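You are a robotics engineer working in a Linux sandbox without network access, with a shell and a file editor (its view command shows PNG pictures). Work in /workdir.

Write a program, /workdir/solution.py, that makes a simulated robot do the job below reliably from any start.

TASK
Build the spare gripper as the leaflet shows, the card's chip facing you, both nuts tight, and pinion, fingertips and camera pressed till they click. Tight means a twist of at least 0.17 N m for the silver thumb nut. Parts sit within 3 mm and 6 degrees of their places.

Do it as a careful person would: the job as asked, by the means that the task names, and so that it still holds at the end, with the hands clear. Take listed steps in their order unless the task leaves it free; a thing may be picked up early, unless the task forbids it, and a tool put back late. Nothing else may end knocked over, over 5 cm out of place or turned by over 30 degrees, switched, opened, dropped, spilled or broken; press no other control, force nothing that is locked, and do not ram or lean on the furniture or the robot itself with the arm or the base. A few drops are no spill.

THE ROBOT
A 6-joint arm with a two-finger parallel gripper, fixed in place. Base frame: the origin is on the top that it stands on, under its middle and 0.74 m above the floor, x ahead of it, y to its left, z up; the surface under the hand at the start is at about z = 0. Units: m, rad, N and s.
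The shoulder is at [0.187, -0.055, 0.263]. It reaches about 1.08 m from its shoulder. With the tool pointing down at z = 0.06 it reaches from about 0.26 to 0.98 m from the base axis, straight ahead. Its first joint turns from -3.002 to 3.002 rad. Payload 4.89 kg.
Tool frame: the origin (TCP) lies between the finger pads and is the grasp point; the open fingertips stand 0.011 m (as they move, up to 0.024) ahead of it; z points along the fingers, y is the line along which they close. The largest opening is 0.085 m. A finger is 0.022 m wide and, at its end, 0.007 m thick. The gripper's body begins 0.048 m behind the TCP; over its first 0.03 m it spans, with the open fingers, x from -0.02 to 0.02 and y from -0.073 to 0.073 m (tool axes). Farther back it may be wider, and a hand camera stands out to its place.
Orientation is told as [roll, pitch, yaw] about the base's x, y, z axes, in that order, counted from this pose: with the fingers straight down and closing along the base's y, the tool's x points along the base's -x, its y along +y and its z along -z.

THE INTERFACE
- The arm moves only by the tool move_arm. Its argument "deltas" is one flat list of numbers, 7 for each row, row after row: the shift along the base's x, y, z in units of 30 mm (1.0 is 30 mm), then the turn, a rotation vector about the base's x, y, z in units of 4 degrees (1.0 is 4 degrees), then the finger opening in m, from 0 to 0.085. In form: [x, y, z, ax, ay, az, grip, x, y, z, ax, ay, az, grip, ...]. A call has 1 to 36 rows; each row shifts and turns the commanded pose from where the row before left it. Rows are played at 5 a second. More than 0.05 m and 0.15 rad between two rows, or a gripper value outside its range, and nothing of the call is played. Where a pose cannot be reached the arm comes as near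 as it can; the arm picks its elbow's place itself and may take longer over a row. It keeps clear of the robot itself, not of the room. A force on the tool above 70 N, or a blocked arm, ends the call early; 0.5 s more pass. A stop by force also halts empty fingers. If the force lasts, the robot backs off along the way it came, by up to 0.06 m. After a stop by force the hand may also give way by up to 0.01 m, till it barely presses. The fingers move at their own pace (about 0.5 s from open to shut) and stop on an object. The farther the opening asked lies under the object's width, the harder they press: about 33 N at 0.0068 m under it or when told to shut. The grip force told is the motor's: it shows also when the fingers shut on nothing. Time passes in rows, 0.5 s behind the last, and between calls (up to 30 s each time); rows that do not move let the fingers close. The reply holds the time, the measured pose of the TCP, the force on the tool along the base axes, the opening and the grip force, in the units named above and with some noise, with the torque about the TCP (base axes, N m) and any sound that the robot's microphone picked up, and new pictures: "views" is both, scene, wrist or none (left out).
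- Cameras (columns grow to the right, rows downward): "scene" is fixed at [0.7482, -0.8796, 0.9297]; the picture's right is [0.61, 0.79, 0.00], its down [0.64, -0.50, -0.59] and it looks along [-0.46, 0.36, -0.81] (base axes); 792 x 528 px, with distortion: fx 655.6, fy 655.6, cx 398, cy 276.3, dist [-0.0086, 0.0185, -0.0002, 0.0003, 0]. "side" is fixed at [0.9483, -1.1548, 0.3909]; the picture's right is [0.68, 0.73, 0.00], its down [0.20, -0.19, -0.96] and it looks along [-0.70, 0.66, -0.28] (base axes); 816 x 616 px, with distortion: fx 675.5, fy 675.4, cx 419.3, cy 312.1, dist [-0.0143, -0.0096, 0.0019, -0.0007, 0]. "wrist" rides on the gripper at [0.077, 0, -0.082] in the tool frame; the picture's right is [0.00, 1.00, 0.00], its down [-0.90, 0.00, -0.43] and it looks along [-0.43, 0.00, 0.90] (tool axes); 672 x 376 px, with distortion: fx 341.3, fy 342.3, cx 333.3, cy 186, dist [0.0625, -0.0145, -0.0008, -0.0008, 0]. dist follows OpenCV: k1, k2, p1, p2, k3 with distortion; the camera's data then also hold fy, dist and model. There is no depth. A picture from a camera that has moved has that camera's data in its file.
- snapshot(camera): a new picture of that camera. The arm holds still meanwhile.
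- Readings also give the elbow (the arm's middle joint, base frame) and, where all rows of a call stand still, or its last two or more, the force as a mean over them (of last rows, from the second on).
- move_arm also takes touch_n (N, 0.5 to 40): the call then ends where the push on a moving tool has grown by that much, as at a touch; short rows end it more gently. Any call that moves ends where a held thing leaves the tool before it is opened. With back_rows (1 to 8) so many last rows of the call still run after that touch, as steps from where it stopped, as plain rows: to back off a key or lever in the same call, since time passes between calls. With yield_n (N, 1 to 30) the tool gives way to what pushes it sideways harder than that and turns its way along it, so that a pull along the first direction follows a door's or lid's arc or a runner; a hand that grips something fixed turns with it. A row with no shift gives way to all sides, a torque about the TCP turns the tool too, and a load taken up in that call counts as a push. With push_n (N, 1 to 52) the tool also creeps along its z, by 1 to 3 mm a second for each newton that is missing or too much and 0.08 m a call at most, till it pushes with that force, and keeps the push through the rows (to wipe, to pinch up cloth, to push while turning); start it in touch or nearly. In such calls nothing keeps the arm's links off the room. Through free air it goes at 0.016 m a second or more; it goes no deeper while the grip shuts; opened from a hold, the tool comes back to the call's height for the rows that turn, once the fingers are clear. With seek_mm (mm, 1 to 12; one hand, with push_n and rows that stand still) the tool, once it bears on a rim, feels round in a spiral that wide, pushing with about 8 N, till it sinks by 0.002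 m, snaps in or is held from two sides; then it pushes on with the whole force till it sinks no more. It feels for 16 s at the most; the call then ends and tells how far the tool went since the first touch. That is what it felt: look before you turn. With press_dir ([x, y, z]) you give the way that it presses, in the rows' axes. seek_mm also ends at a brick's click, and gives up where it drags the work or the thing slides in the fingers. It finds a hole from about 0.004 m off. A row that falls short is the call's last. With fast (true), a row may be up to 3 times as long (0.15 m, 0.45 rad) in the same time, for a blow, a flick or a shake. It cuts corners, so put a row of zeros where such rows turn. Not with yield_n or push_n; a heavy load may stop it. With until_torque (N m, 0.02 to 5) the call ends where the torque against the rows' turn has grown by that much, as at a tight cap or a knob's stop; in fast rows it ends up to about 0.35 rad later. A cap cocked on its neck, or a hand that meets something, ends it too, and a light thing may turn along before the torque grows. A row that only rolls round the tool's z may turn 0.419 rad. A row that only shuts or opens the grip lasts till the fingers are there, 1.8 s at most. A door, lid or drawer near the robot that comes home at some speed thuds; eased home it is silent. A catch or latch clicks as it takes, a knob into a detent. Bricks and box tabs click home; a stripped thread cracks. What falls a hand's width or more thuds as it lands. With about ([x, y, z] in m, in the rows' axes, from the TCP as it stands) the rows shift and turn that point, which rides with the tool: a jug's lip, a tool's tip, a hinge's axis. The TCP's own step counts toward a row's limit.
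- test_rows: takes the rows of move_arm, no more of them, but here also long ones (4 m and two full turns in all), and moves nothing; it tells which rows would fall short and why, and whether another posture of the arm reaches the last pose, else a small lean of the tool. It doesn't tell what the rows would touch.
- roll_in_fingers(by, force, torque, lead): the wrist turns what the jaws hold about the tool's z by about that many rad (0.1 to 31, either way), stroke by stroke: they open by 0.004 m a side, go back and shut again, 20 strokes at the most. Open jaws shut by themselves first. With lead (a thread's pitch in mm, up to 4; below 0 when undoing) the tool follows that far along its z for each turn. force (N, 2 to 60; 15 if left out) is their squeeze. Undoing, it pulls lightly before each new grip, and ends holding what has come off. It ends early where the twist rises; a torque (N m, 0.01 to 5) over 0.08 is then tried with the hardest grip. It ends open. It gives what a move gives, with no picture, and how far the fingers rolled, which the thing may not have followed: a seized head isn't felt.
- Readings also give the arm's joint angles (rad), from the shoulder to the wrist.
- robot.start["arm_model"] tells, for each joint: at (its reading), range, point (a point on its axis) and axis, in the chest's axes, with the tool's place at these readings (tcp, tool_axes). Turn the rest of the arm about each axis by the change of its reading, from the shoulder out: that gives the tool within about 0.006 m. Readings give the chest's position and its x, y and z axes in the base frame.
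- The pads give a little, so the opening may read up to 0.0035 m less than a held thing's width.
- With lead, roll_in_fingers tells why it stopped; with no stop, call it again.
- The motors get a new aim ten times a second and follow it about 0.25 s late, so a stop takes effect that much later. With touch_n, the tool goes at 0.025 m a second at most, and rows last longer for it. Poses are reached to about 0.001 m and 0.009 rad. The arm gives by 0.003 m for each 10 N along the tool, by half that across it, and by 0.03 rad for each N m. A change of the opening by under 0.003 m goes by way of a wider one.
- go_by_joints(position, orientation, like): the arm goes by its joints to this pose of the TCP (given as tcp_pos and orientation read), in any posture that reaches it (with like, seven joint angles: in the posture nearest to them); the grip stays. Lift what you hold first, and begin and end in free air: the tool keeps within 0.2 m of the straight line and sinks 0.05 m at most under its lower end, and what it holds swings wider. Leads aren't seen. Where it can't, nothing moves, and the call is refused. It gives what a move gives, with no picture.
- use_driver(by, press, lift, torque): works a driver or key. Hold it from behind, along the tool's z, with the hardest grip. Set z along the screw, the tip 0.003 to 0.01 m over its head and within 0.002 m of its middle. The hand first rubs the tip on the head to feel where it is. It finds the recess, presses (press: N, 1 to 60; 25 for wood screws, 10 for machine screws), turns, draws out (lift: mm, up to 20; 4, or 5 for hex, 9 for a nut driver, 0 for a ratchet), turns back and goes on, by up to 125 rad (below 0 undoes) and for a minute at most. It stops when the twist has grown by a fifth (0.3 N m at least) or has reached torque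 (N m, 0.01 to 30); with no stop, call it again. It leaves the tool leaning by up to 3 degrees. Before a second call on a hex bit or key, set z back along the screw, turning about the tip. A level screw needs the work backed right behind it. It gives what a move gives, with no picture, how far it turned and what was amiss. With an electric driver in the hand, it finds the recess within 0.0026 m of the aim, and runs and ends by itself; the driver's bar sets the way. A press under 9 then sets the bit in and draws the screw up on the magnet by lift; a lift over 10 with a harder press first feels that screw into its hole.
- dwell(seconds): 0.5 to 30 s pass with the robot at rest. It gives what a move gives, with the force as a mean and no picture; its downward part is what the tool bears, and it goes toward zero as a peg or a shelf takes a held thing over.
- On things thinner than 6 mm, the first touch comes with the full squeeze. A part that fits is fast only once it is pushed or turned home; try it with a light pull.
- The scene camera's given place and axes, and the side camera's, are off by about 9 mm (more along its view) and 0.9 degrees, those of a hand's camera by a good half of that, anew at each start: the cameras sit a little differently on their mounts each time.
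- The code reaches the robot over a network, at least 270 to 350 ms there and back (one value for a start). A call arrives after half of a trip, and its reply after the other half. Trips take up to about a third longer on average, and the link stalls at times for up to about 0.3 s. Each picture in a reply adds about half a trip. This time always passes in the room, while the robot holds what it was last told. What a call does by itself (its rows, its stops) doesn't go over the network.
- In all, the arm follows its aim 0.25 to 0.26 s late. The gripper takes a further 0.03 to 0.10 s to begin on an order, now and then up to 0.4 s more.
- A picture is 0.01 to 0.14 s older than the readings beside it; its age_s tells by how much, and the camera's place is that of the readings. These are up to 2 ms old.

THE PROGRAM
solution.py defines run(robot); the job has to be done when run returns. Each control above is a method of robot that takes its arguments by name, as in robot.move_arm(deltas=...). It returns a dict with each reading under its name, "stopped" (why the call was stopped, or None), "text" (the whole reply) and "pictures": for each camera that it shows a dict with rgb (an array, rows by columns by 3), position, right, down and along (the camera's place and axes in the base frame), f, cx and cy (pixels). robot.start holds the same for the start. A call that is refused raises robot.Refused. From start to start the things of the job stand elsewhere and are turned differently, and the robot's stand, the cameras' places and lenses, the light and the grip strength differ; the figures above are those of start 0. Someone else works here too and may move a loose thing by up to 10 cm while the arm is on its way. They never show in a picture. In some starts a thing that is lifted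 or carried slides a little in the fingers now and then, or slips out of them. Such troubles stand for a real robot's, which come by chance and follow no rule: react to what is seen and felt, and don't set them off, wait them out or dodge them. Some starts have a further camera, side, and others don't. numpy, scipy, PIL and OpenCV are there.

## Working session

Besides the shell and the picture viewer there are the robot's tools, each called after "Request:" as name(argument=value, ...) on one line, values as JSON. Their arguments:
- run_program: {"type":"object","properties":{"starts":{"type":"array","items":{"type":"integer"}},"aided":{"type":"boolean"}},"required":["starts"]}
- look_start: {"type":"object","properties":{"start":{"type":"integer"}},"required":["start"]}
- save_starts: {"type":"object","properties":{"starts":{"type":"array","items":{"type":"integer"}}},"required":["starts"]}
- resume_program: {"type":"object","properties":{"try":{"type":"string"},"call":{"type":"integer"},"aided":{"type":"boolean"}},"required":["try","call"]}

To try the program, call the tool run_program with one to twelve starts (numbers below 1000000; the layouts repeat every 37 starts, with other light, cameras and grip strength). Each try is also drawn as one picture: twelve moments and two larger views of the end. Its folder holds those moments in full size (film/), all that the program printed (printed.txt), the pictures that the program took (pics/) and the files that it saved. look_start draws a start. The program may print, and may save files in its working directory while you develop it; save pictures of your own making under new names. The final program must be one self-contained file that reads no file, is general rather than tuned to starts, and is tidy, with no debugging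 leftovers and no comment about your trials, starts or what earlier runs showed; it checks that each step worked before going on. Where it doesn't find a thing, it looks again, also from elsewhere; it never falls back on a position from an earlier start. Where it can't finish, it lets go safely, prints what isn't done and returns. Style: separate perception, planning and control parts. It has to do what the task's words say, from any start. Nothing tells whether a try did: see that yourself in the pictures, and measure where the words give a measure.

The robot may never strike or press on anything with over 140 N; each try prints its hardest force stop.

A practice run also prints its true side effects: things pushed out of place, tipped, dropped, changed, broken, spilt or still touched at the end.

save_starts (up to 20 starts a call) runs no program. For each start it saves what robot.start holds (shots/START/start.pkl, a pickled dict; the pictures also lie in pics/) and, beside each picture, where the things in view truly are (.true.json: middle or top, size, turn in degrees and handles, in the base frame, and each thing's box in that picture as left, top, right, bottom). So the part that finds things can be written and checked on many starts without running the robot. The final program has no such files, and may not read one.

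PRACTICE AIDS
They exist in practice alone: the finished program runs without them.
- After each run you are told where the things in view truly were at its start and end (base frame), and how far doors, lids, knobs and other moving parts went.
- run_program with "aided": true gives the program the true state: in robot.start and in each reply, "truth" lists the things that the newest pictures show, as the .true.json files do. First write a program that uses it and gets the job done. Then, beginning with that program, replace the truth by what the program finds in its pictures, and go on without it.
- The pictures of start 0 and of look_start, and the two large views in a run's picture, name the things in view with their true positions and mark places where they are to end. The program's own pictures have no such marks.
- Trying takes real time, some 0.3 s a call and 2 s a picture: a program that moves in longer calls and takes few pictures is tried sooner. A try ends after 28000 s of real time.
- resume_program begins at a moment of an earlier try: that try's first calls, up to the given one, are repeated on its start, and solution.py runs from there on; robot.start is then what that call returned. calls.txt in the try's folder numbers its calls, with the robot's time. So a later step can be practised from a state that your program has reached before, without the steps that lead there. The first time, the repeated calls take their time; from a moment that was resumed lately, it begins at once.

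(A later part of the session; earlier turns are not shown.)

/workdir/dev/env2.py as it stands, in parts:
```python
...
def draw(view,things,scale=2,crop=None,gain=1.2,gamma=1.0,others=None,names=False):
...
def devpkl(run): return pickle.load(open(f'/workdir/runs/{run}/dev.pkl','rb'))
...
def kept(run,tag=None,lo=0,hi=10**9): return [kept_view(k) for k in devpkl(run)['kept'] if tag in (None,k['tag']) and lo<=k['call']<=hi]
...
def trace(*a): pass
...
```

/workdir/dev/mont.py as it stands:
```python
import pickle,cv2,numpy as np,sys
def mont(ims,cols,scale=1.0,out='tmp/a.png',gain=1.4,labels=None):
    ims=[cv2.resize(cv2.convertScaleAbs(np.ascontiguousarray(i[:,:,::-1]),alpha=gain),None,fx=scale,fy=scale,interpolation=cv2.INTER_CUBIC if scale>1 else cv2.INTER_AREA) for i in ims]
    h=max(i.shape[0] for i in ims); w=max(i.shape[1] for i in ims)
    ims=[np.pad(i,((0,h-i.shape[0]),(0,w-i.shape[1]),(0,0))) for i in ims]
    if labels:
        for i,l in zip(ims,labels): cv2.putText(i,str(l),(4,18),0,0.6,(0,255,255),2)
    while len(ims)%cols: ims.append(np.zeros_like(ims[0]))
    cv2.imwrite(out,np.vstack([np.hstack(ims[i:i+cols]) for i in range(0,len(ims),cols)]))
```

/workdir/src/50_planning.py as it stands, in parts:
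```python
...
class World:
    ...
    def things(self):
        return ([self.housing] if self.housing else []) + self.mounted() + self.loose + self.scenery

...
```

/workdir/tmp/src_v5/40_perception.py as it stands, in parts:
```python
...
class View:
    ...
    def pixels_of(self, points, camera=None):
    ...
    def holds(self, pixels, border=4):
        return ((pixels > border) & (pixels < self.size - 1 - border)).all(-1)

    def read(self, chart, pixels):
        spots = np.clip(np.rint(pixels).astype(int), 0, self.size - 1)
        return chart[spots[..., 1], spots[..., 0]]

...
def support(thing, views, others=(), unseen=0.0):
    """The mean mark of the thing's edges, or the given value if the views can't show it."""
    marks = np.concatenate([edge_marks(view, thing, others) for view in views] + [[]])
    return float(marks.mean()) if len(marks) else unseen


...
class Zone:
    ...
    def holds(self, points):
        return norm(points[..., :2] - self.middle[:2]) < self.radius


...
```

View /workdir/tmp/a.png

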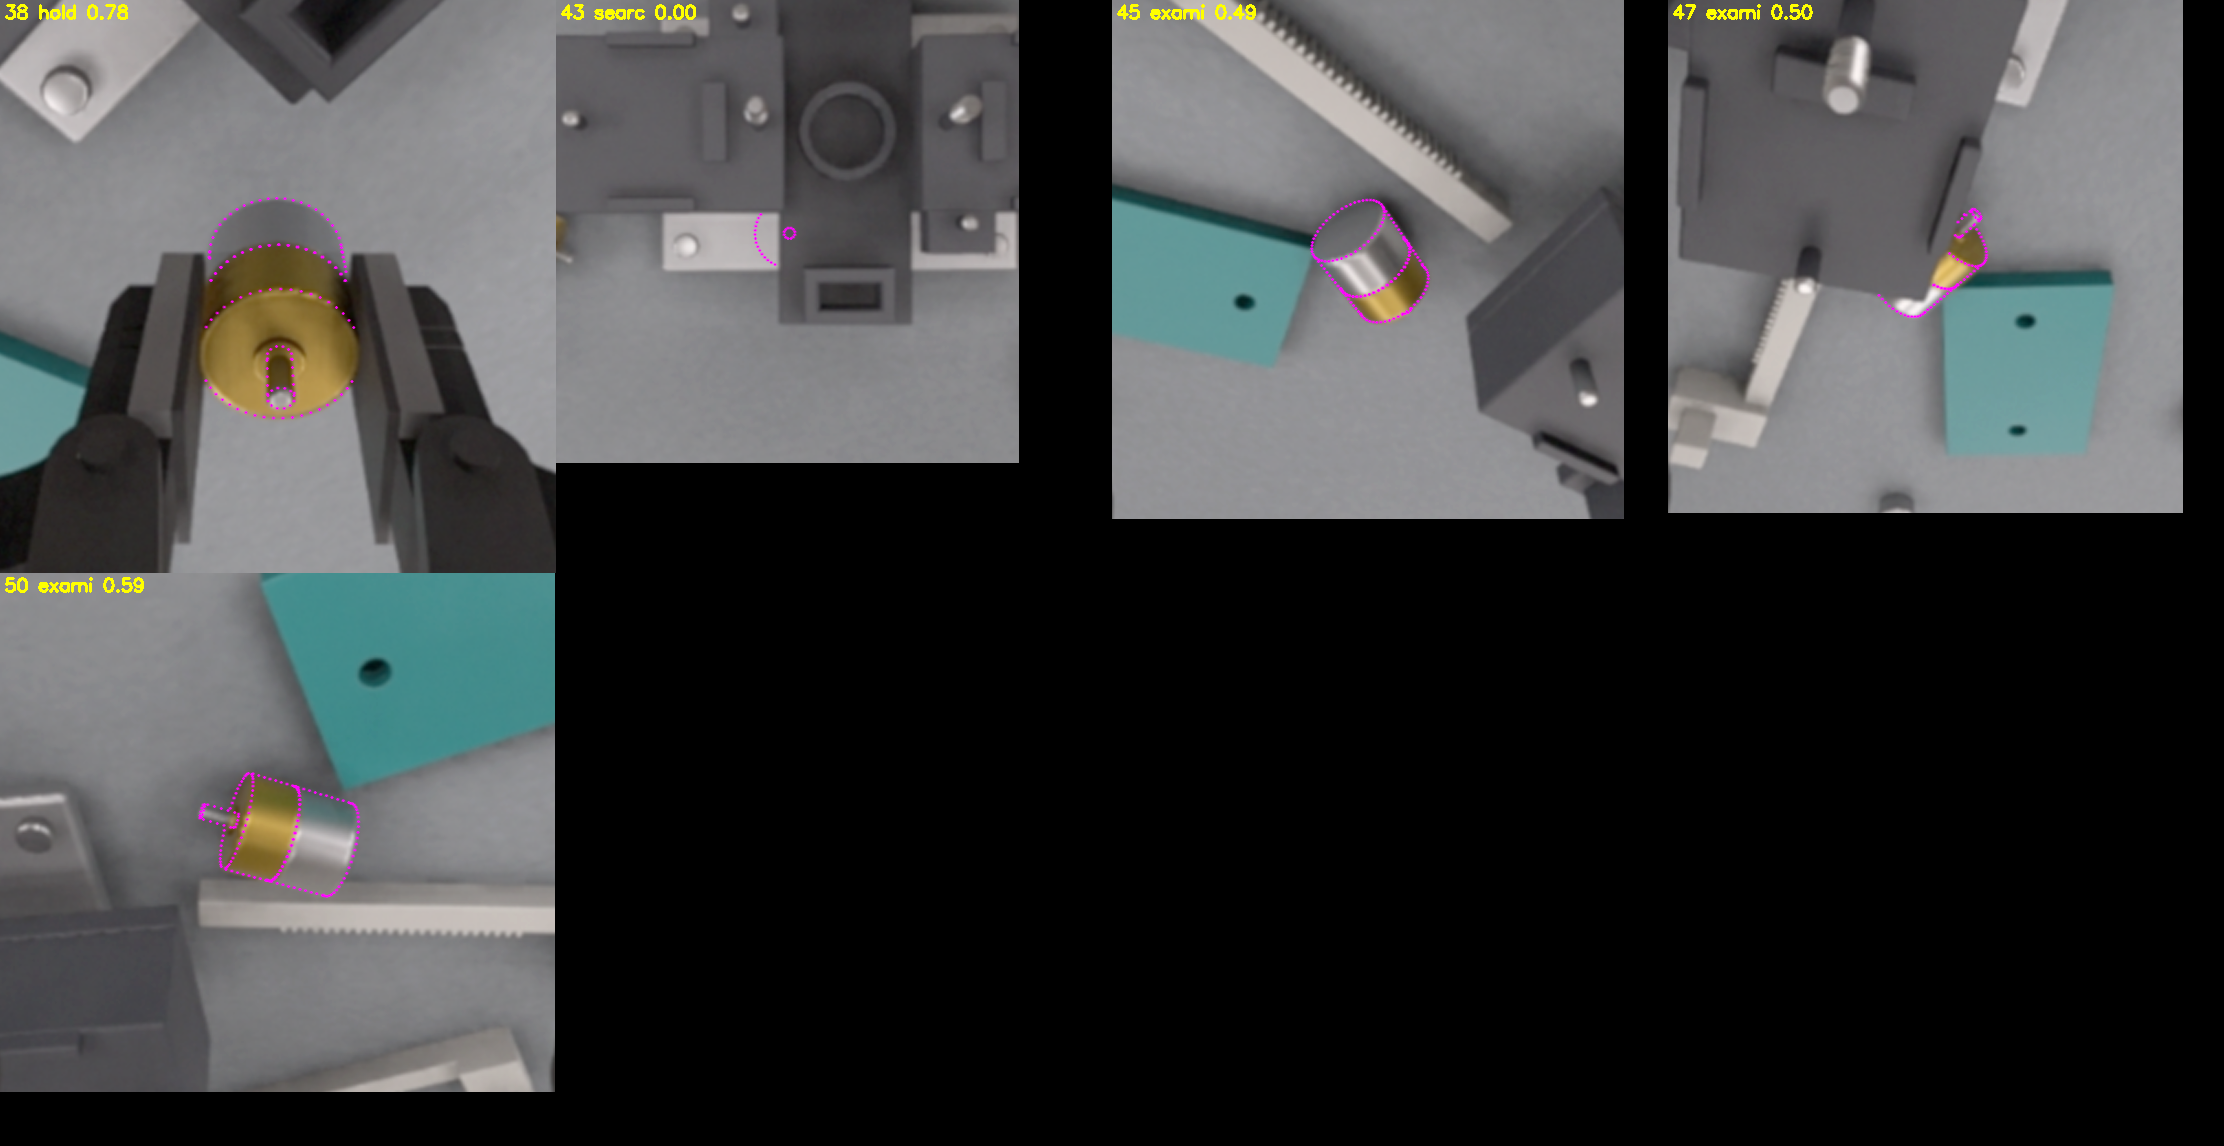

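```bash
cd /workdir; for r in 51 54 66; do python3 dev/steps.py "027_start$r" | cut -c1-170 | grep -v "^[0-9]* \(lspacer\|rspacer\|lstop\|rstop\|cover\).* P" ; done; sed -n '/ 317 bracket pick/,/card pick/p' runs/027_start44/trace.txt | grep -v "put goal" | cut -c1-150
```

```text
== 027_start51
   31 survey [270.9 -489.9] 0.08 21 [cove0.82 hold0.76 card0.03 brac0.63 fing0.76 fing0.68 moto0.79 pini0.74 spac0.88 spac0.85 end 0.89 end 0.88 came0.68 fing0.79 fing0.7
32 motor w25 y-75 l0 s.65.72.75 >y-75 t8.2 p-0.1 P0.8/.51
50 pinion w24 y-75 l0 s.74.60.49 >y-75 t5.8 p-0.1 P0.4/.59!
112 broller w16 y-75 l0 s.79.75.63 >y-45 t9.7 p-0.4 P0.5/.77
137 froller w16 y-75 l20 s.78.78.67 >y-30 t2.9 p-0.1 P-0.7/.82
201 lrack w12 y1 l0 s.65.74.58 >y0 sl[],0.00 t0.0 p-0.2 h-0.2 P0.4/.75
222 rrack w12 y-168 l0 s.78.89.76 >y0 sl[],0.00 t3.3 p-0.1 h0.6 P1.3/.76
269 lnut w24 y-60 l0 s.67.79.82 >y-75 t4.4 p-0.3 n4.9 n4.5 n4.4T n4.5T n4.7T n4.7T n5.0T n5.0T P1.8/.69 n0.9T P0.3/.66x3!
316 rnut w24 y-60 l0 s.71.81.86 >y-75 t1.0 p-0.9 n2.6 n0.6 n0.1T P1.9/.76!
340 bracket w28 y-7 l22 s.82.68.72 >y0 t16.6 p-0.3 P0.4/.76
361 card w36 y-7 l0 s.37.68.62 >y0
   370 SLID [0.99 -0.00 -1.5] [-1.7 0.00 0.00] 0.74
 >y0 t15.8 p1.2 P0.5/.72
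386 lfinger w20 y-65 l0 s.71.75.76 >y-90 sl[],0.20 t-0.0 p-0.1 h-0.2 P-1.7/.62
410 rfinger w20 y66 l0 s.86.85.80 >y-90 sl[],0.64 t-0.0 p-0.1 h-0.4 P0.2/.73
435 lfingert w16 y-37 l0 s.80.81.80 >y0 sl[1.4],1.59 t1.3 p1.0 h-0.3 P-0.0/.78!
455 rfingert w16 y-8 l0 s.80.78.77 >y0 sl[0.53],0.90 t0.4 p0.2 h-0.1 P-0.1/.82!
476 camera w23 y-63 l0 s.87.83.83 >y-90 t0.9 p0.8 P0.1/.79! sl[0.68],1.04 sl[0.61],0.72
   504 inspect [moto-1.00 pini-1.00 spac-1.00 spac-1.00 roll0.65 roll0.76 end 0.82 end 0.77 rack0.39 rack0.20 cove0.77 thum0.70 thum0.71 brac0.67 card0.58 fing0.69 fing0.
   505 real time 1692.27 cpu 340.04 rss 457
== 027_start54
   31 survey [270.4 -489.9] -0.48 21 [cove0.92 hold0.81 card0.12 brac0.67 fing0.81 fing0.80 moto0.79 pini0.70 spac0.95 spac0.93 end 0.97 end 0.94 came0.75 fing0.74 fing0.
32 motor w25 y-75 l0 s.70.73.80 >y-75 t5.8 p0.1 P-0.2/.55
57 pinion w24 y-75 l0 s.68.56.50 >y-75 t0.2 p0.1 P1.2/.58!
121 broller w16 y-90 l0 s.80.69.55 >y-45 t-0.1 p-0.1 P0.0/.81
143 froller w16 y-90 l10 s.75.71.64 >y-45 t0.2 p0.1 P-0.1/.83
202 lrack w12 y-11 l0 s.79.75.62 >y-0 sl[],0.00 t-0.1 p-0.2 h-0.4 P-0.1/.80
220 rrack w12 y171 l0 s.82.87.78 >y-0 sl[],0.00 t0.1 p0.1 h0.4 P0.7/.84
245 cover w56 y-64 l0 s.93.97.95 >y-90
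   253 > stopped in row 18: the held thing left the tool; the commanded pose is now the measured one
   253 LOST [287.0 -533.3 108.4]
   283 ASKEW cover [[[363.1 -565.1 7.9] [0.05 0.07 1.00] 0.87]]
302 lnut w24 y-60 l0 s.74.84.85 >y-75 t-0.1 p-0.4 n3.5 n0.2 n0.1T P1.1/.76!
334 rnut w24 y-60 l0 s.77.85.85 >y-90 t4.5 p0.1 n2.9 n0.0 n-0.5T P1.0/.74!
361 bracket w28 y2 l31 s.91.84.88 >y-0
   370 SLID [-5.0 -0.00 6.6] [2.3 -0.00 0.00] 0.94
 >y-0 t-2.6 p-3.7
   381 by sight -2.32 0.93 0.56
 P-1.0/.91
386 card w36 y2 l11 s.57.61.79 >y-0 t-0.1 p-0.1 P2.4/.66 P-0.4/.71x3
411 lfinger w20 y-87 l0 s.74.76.76 >y-90 sl[],0.36 t-0.1 p-0.2 h-0.3 P0.8/.70
430 rfinger w20 y98 l0 s.78.84.84 >y-90 sl[],-0.36 t0.0 p-0.1 h0.1 P0.9/.81
453 lfingert w16 y-25 l0 s.82.79.65 >y-0 sl[0.44],0.77 t0.7 p0.6 h-0.2 P0.4/.85!
480 rfingert w16 y-152 l0 s.83.89.82 >y-0 sl[-0.10],-0.15 t0.6 p0.5 h0.5 P1.4/.84!
507 camera w23 y-64 l0 s.87.83.83 >y-90 t0.8 p0.8 P0.7/.80! sl[-0.07],0.12 sl[0.35],-0.12
   533 inspect [moto-1.00 pini-1.00 spac-1.00 spac-1.00 roll0.73 roll0.61 end 0.87 end 0.86 rack0.45 rack0.41 cove0.82 thum0.73 thum0.78 brac0.82 card0.60 fing0.80 fing0.
   534 real time 1669.42 cpu 397.24 rss 458
== 027_start66
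   31 survey [269.3 -490.1] -0.19 21 [cove0.89 hold0.75 card0.00 brac0.73 fing0.80 fing0.82 moto0.78 pini0.73 spac0.91 spac0.89 end 0.93 end 0.89 came0.65 fing0.73 fing0.
32 motor w25 y-75 l0 s.65.72.77 >y-75 t-0.0 p-0.1 P1.0/.57
53 pinion w24 y-75 l0 s.71.60.51 >y-75 t6.7 p-0.0 P1.8/.59!
119 broller w16 y-75 l0 s.74.72.62 >y-45 t10.0 p9.5
   133 > the tool went since the first touch: [-0.0006, 0.0006, 0.0] stopped in row 5: it sank and bears again, or is held from two sides; the commanded pose is now the m
 S-0.2 P0.5/.76
137 froller w16 y-75 l0 s.78.76.64 >y-45 t9.9 p-0.1 P-0.1/.80
207 lrack w12 y-6 l0 s.74.72.59 >y-0 sl[],0.00 t0.2 p0.1 h-0.5 P0.4/.77
234 rrack w12 y-173 l0 s.73.88.83 >y-0 sl[],0.00 t-0.1 p-0.1 h0.2 P0.8/.80
281 lnut w24 y-60 l0 s.74.83.87 >y-90 t-0.3 p-0.3 n3.1 n1.1 n-0.5T P1.5/.69!
309 rnut w24 y-45 l0 s.71.83.86 >y-90 t4.2 p-0.3 n2.1 n-1.5T P1.2/.77!
337 bracket w17 y-80 l11 s.78.79.86 >y-90 t16.0 p-0.3 P2.0/.75 P-0.6/.75x3
366 card w36 y-168 l8 s.73.74.77 >y180 t14.2 p13.3
   383 > the tool went since the first touch: [-0.002, 0.0011, 0.0] stopped in row 5: it sank and bears again, or is held from two sides; the commanded pose is now the me
 S-0.0 P-1.2/.70
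387 lfinger w20 y-68 l0 s.73.74.76 >y-90
   396 SLID [-2.7 0.00 1.5] [0.00 0.81 0.00] 0.80
 >y-90 sl[],-0.33 t-1.5 p-1.6 h-0.2 P-1.2/.69
415 rfinger w20 y63 l0 s.85.88.84 >y-90 sl[],-0.23 t-0.1 p-0.2 h-0.3 P1.4/.78
435 lfingert w16 y-26 l0 s.79.78.74 >y-0 sl[1.3],1.44 t0.4 p0.3 h0.3 P-0.2/.82!
461 rfingert w16 y15 l0 s.79.78.85 >y-0 sl[-0.41],-0.07 t0.0 p-0.2 h-0.1 P-0.0/.81!
481 camera w42 y5 l30 s.83.80.82 >y-0 t0.8 p0.7 P1.3/.86! sl[-0.51],-0.78 sl[-0.26],-0.21
   510 inspect [moto-1.00 pini-1.00 spac-1.00 spac-1.00 roll0.71 roll0.60 end 0.82 end 0.83 rack0.37 rack0.29 cove0.79 thum0.71 thum0.73 brac0.83 card0.55 fing0.76 fing0.
   511 real time 1543.15 cpu 357.66 rss 456
 317 bracket pick [181.3 -197.6 44.3] w 27.50 yaw -6.42 lean 21.32 0.80 0.48
 318   sight [-0.13 -0.21 -0.00] 0.79
 319   sight [-0.30 0.11 0.01] 0.80
 321   sight [0.06 -0.30 -0.01] 0.72
 322   closed 28.10 [-0.12 -0.25 0.64]
 324   SLID [0.87 0.00 -1.1] [-2.0 0.00 -0.00] 0.72
 326   SLID [-0.97 0.00 1.7] [2.1 -0.00 0.00] 0.80
 328   SLID [-2.2 0.00 2.4] [2.7 -0.00 -0.00] 0.72
 336   SLID [0.55 0.00 -1.4] [1.1 -0.00 0.00] 0.75
 342   touch 15.88 [0.10 0.20 0.40] False
 343   push 15.69 [-0.79 0.87 6.7] False
 344      > the tool went since the first touch: [0.0026, -0.0001, -0.0003]
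 344   seek 15.58 [-0.60 0.45 7.8] False None
 345   by sight 18.10 0.59 0.56
 349   SLID [-0.02 0.00 0.66] [-3.0 0.00 0.00] 0.75
 355   touch 14.74 [-0.40 0.10 0.00] False
 356   push 14.54 [-0.74 1.3 6.9] False
 357      > the tool went since the first touch: [-0.0013, 0.0008, -0.016] stopped in row 5: it sank and bears again, or is held from two sides; the c
 357   seek -1.29 [-0.49 0.34 6.5] False stopped in row 5: it sank and bears again, or is held from two sides; the commanded pose is now the measured 
 358   by sight 4.05 0.35 0.63
 362   SLID [0.43 0.00 -0.97] [2.2 -0.00 0.00] 0.71
 364   SLID [-0.98 0.00 2.7] [-5.0 0.00 0.00] 0.81
 366   SLID [3.8 0.00 -6.1] [2.3 -0.00 -0.00] 0.78
 374   SLID [0.65 0.00 -1.0] [-4.3 0.00 -0.00] 0.79
 377   SLID [-1.5 -0.00 2.0] [2.2 -0.00 -0.00] 0.81
 379   SLID [0.47 0.00 -0.65] [2.3 -0.00 0.00] 0.73
 381   SLID [1.1 -0.00 -1.4] [-4.5 0.00 0.00] 0.79
 383   SLID [-2.1 -0.00 2.4] [2.4 -0.00 0.00] 0.81
 390   SLID [0.48 0.00 -0.66] [1.2 -0.00 0.00] 0.79
 393   SLID [1.6 -0.00 -1.9] [-3.7 0.00 -0.00] 0.80
 395   SLID [-1.2 -0.00 1.9] [2.4 -0.00 0.00] 0.80
 404   touch 19.06 [0.20 -0.10 0.20] False
 405   push 18.98 [-0.35 1.5 7.0] False
 406      > the tool went since the first touch: [0.0004, 0.0023, -0.0014]
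 406   seek 17.27 [-0.30 0.53 7.6] False None
 407   by sight 12.29 0.54 0.53
 411   SLID [3.4 0.00 -2.9] [-4.9 0.00 0.00] 0.73
 420   touch 21.73 [0.30 0.00 1.5] False
 421   push 21.45 [-0.17 0.94 7.0] False
 422      > the tool went since the first touch: [0.0007, -0.0031, -0.0006]
 422   seek 20.73 [-0.41 0.04 7.8] False None
 423   by sight -3.80 0.41 0.52
 435   touch 20.85 [1.2 -0.20 0.40] False
 436   push 20.77 [-0.64 1.0 6.9] False
 437      > the tool went since the first touch: [0.0007, 0.0021, -0.0005]
 437   seek 20.04 [-0.56 0.10 7.7] False None
 438   by sight 23.18 0.61 0.61
 451   touch 20.30 [0.70 -0.10 0.70] False
 452   push 20.22 [-0.45 1.2 6.8] False
 453      > the tool went since the first touch: [0.0085, 0.0004, -0.0444] stopped in row 5: it sank and bears again, or is held from two sides; the c
 453   seek -24.50 [0.44 0.24 4.8] False stopped in row 5: it sank and bears again, or is held from two sides; the commanded pose is now the measured 
 454   by sight -1.32 0.33 0.49
 456   SLID [-2.2 0.00 2.0] [-6.7 0.00 0.00] 0.86
 465   touch 16.36 [0.40 -0.80 0.10] False
 467   push -0.64 [0.03 -3.0 0.31] False
 472   placed [-0.31 0.06 -1.5] 0.88 1 False
 473 card pick [174.3 -272.5 30.9] w 35.80 yaw -6.67 lean 10.70 1.00 0.46
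```

```bash
cd /workdir; export OMP_NUM_THREADS=1 OPENBLAS_NUM_THREADS=1; cat > tmp/m7.py <<'EOF'
exec(open('dev/env2.py').read())
ims=[];lab=[]
run=sys.argv[1]; calls=eval(sys.argv[2]); seen=set()
for v in kept(run,None,min(calls),max(calls)):
    if v.call not in calls or v.call in seen: continue
    seen.add(v.call); t=v.things[0]; uv=v.pixels_of(t.corners); c=(uv.min(0)+uv.max(0))/2; s=3
    lo=np.maximum(c-(60,90),0); 
    a=draw(v,[t],s,gain=1.0,gamma=0.8,others=v.others)[int(lo[1]*s):int(lo[1]*s)+180*s,int(lo[0]*s):int(lo[0]*s)+120*s]
    ims.append(a); lab.append(f"{v.call} {v.tag[:5]} {support(t,[v],v.others):.2f}")
mont(ims,5,1.0,gain=1.0,labels=lab)
EOF
python3 tmp/m7.py 027_start44 "[321,323,324,326,328,336,345,349,358,364,366,456]"
```

```text
(no output)
```

View /workdir/tmp/a.png

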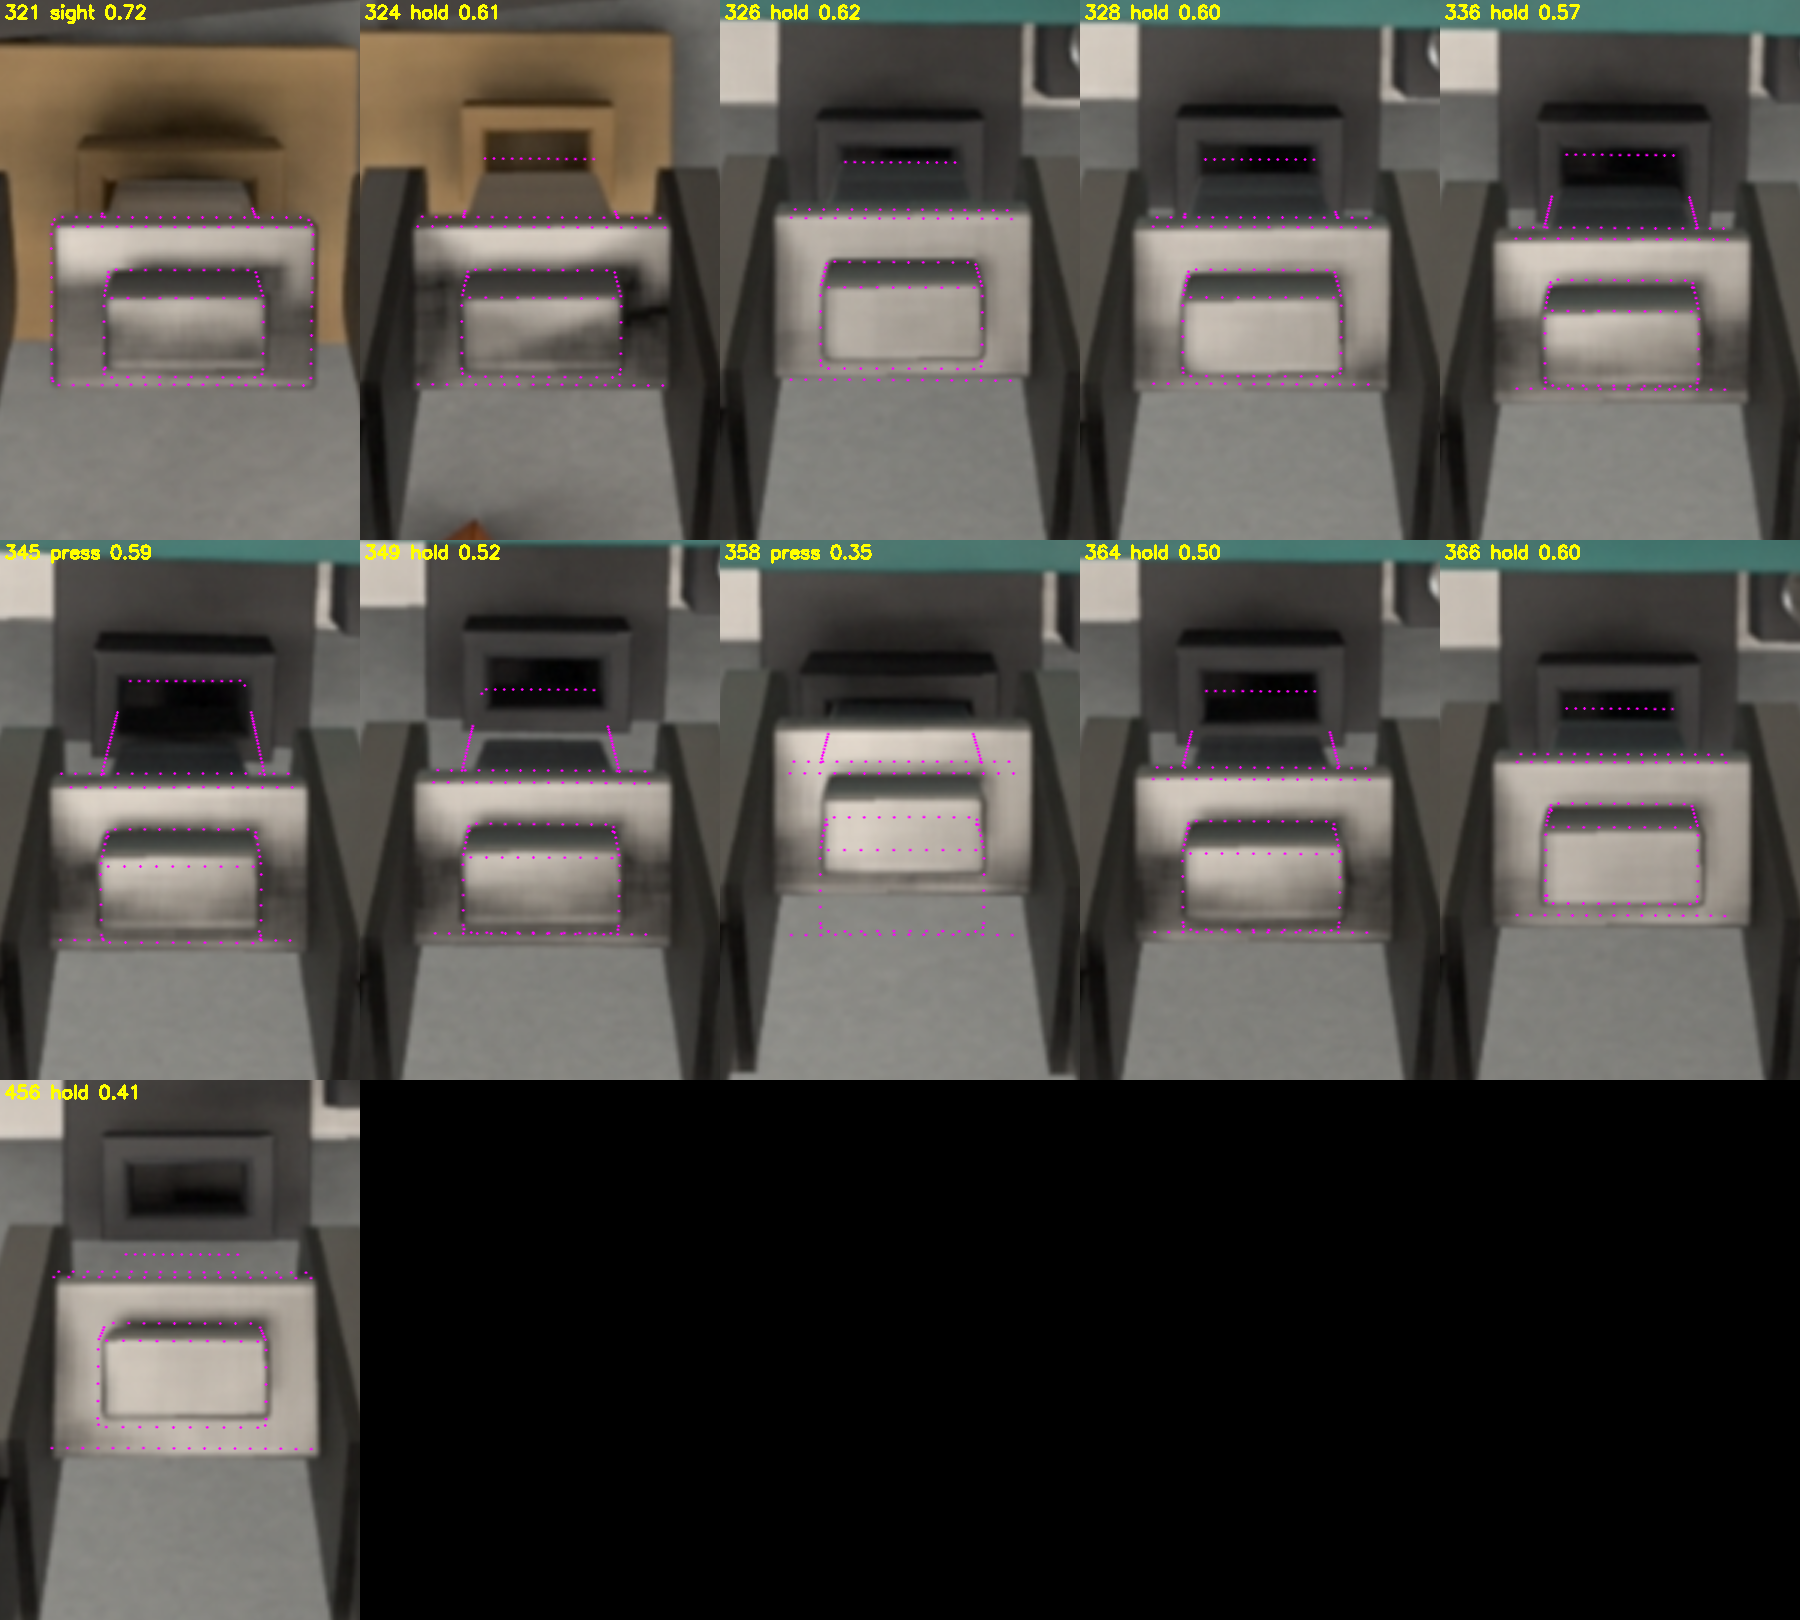

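```bash
cd /workdir; export OMP_NUM_THREADS=1 OPENBLAS_NUM_THREADS=1; cat > tmp/n0.py <<'EOF'
# collect triples of hold views (one grip, no SLID) into a compact test set
exec(open('dev/env2.py').read())
import os,re
out=[]
for run in sorted(os.listdir('runs')):
    if not run.startswith(('020','021','024','026','027')) or not os.path.exists(f'runs/{run}/dev.pkl'): continue
    D=devpkl(run); L=open(f'runs/{run}/trace.txt').read().split('\n')
    closed=[int(l.split()[0]) for l in L if ' closed ' in l]+[10**9]
    for a,b in zip(closed,closed[1:]):
        seg=[l for l in L if l[:4].strip().isdigit() and a<=int(l[:4])<b]
        end=next((int(l[:4]) for l in seg if ' touch ' in l),None)
        if end is None: continue
        slid=[int(l[:4]) for l in seg if 'SLID' in l or 'turned round' in l and 0]
        ks={}
        for k in D['kept']:
            if k['tag']=='hold' and a<=k['call']<=end: ks[k['call']]=k
        ks=list(ks.values())
        if len(ks)<3: continue
        easy=not any('seek' in l for l in seg)
        out.append(dict(run=run,kind=ks[0]['things'][0][0],slid=[c for c in slid if c<=end],easy=easy,ks=[dict(k,others=[]) for k in ks]))
import collections
print(len(out),collections.Counter((o['kind'],bool(o['slid'])) for o in out))
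pickle.dump(out,open('tmp/holds.pkl','wb'))
EOF
python3 tmp/n0.py; ls -la tmp/holds.pkl
```

```text
291 Counter({('spacer', False): 31, ('roller', False): 31, ('end stop', False): 29, ('rack', False): 26, ('thumb nut', False): 25, ('fingertip', False): 24, ('finger', False): 21, ('motor', False): 15, ('card', False): 15, ('pinion', False): 14, ('cover', False): 13, ('bracket', False): 11, ('camera', False): 10, ('bracket', True): 8, ('rack', True): 5, ('finger', True): 4, ('fingertip', True): 3, ('card', True): 3, ('thumb nut', True): 1, ('pinion', True): 1, ('camera', True): 1})
-rw-r--r-- 1 agent agent 284209792 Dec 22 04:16 tmp/holds.pkl
```

```bash
cd /workdir; ls; wc -l src/*.py
```

```text
dev
pics
runs
shots
solution.py
src
start0
tmp
   102 src/10_geometry.py
   155 src/20_shape.py
   191 src/30_kit.py
   510 src/40_perception.py
   503 src/50_planning.py
   196 src/60_arm.py
   177 src/65_lookout.py
   379 src/70_job.py
  2213 total
```

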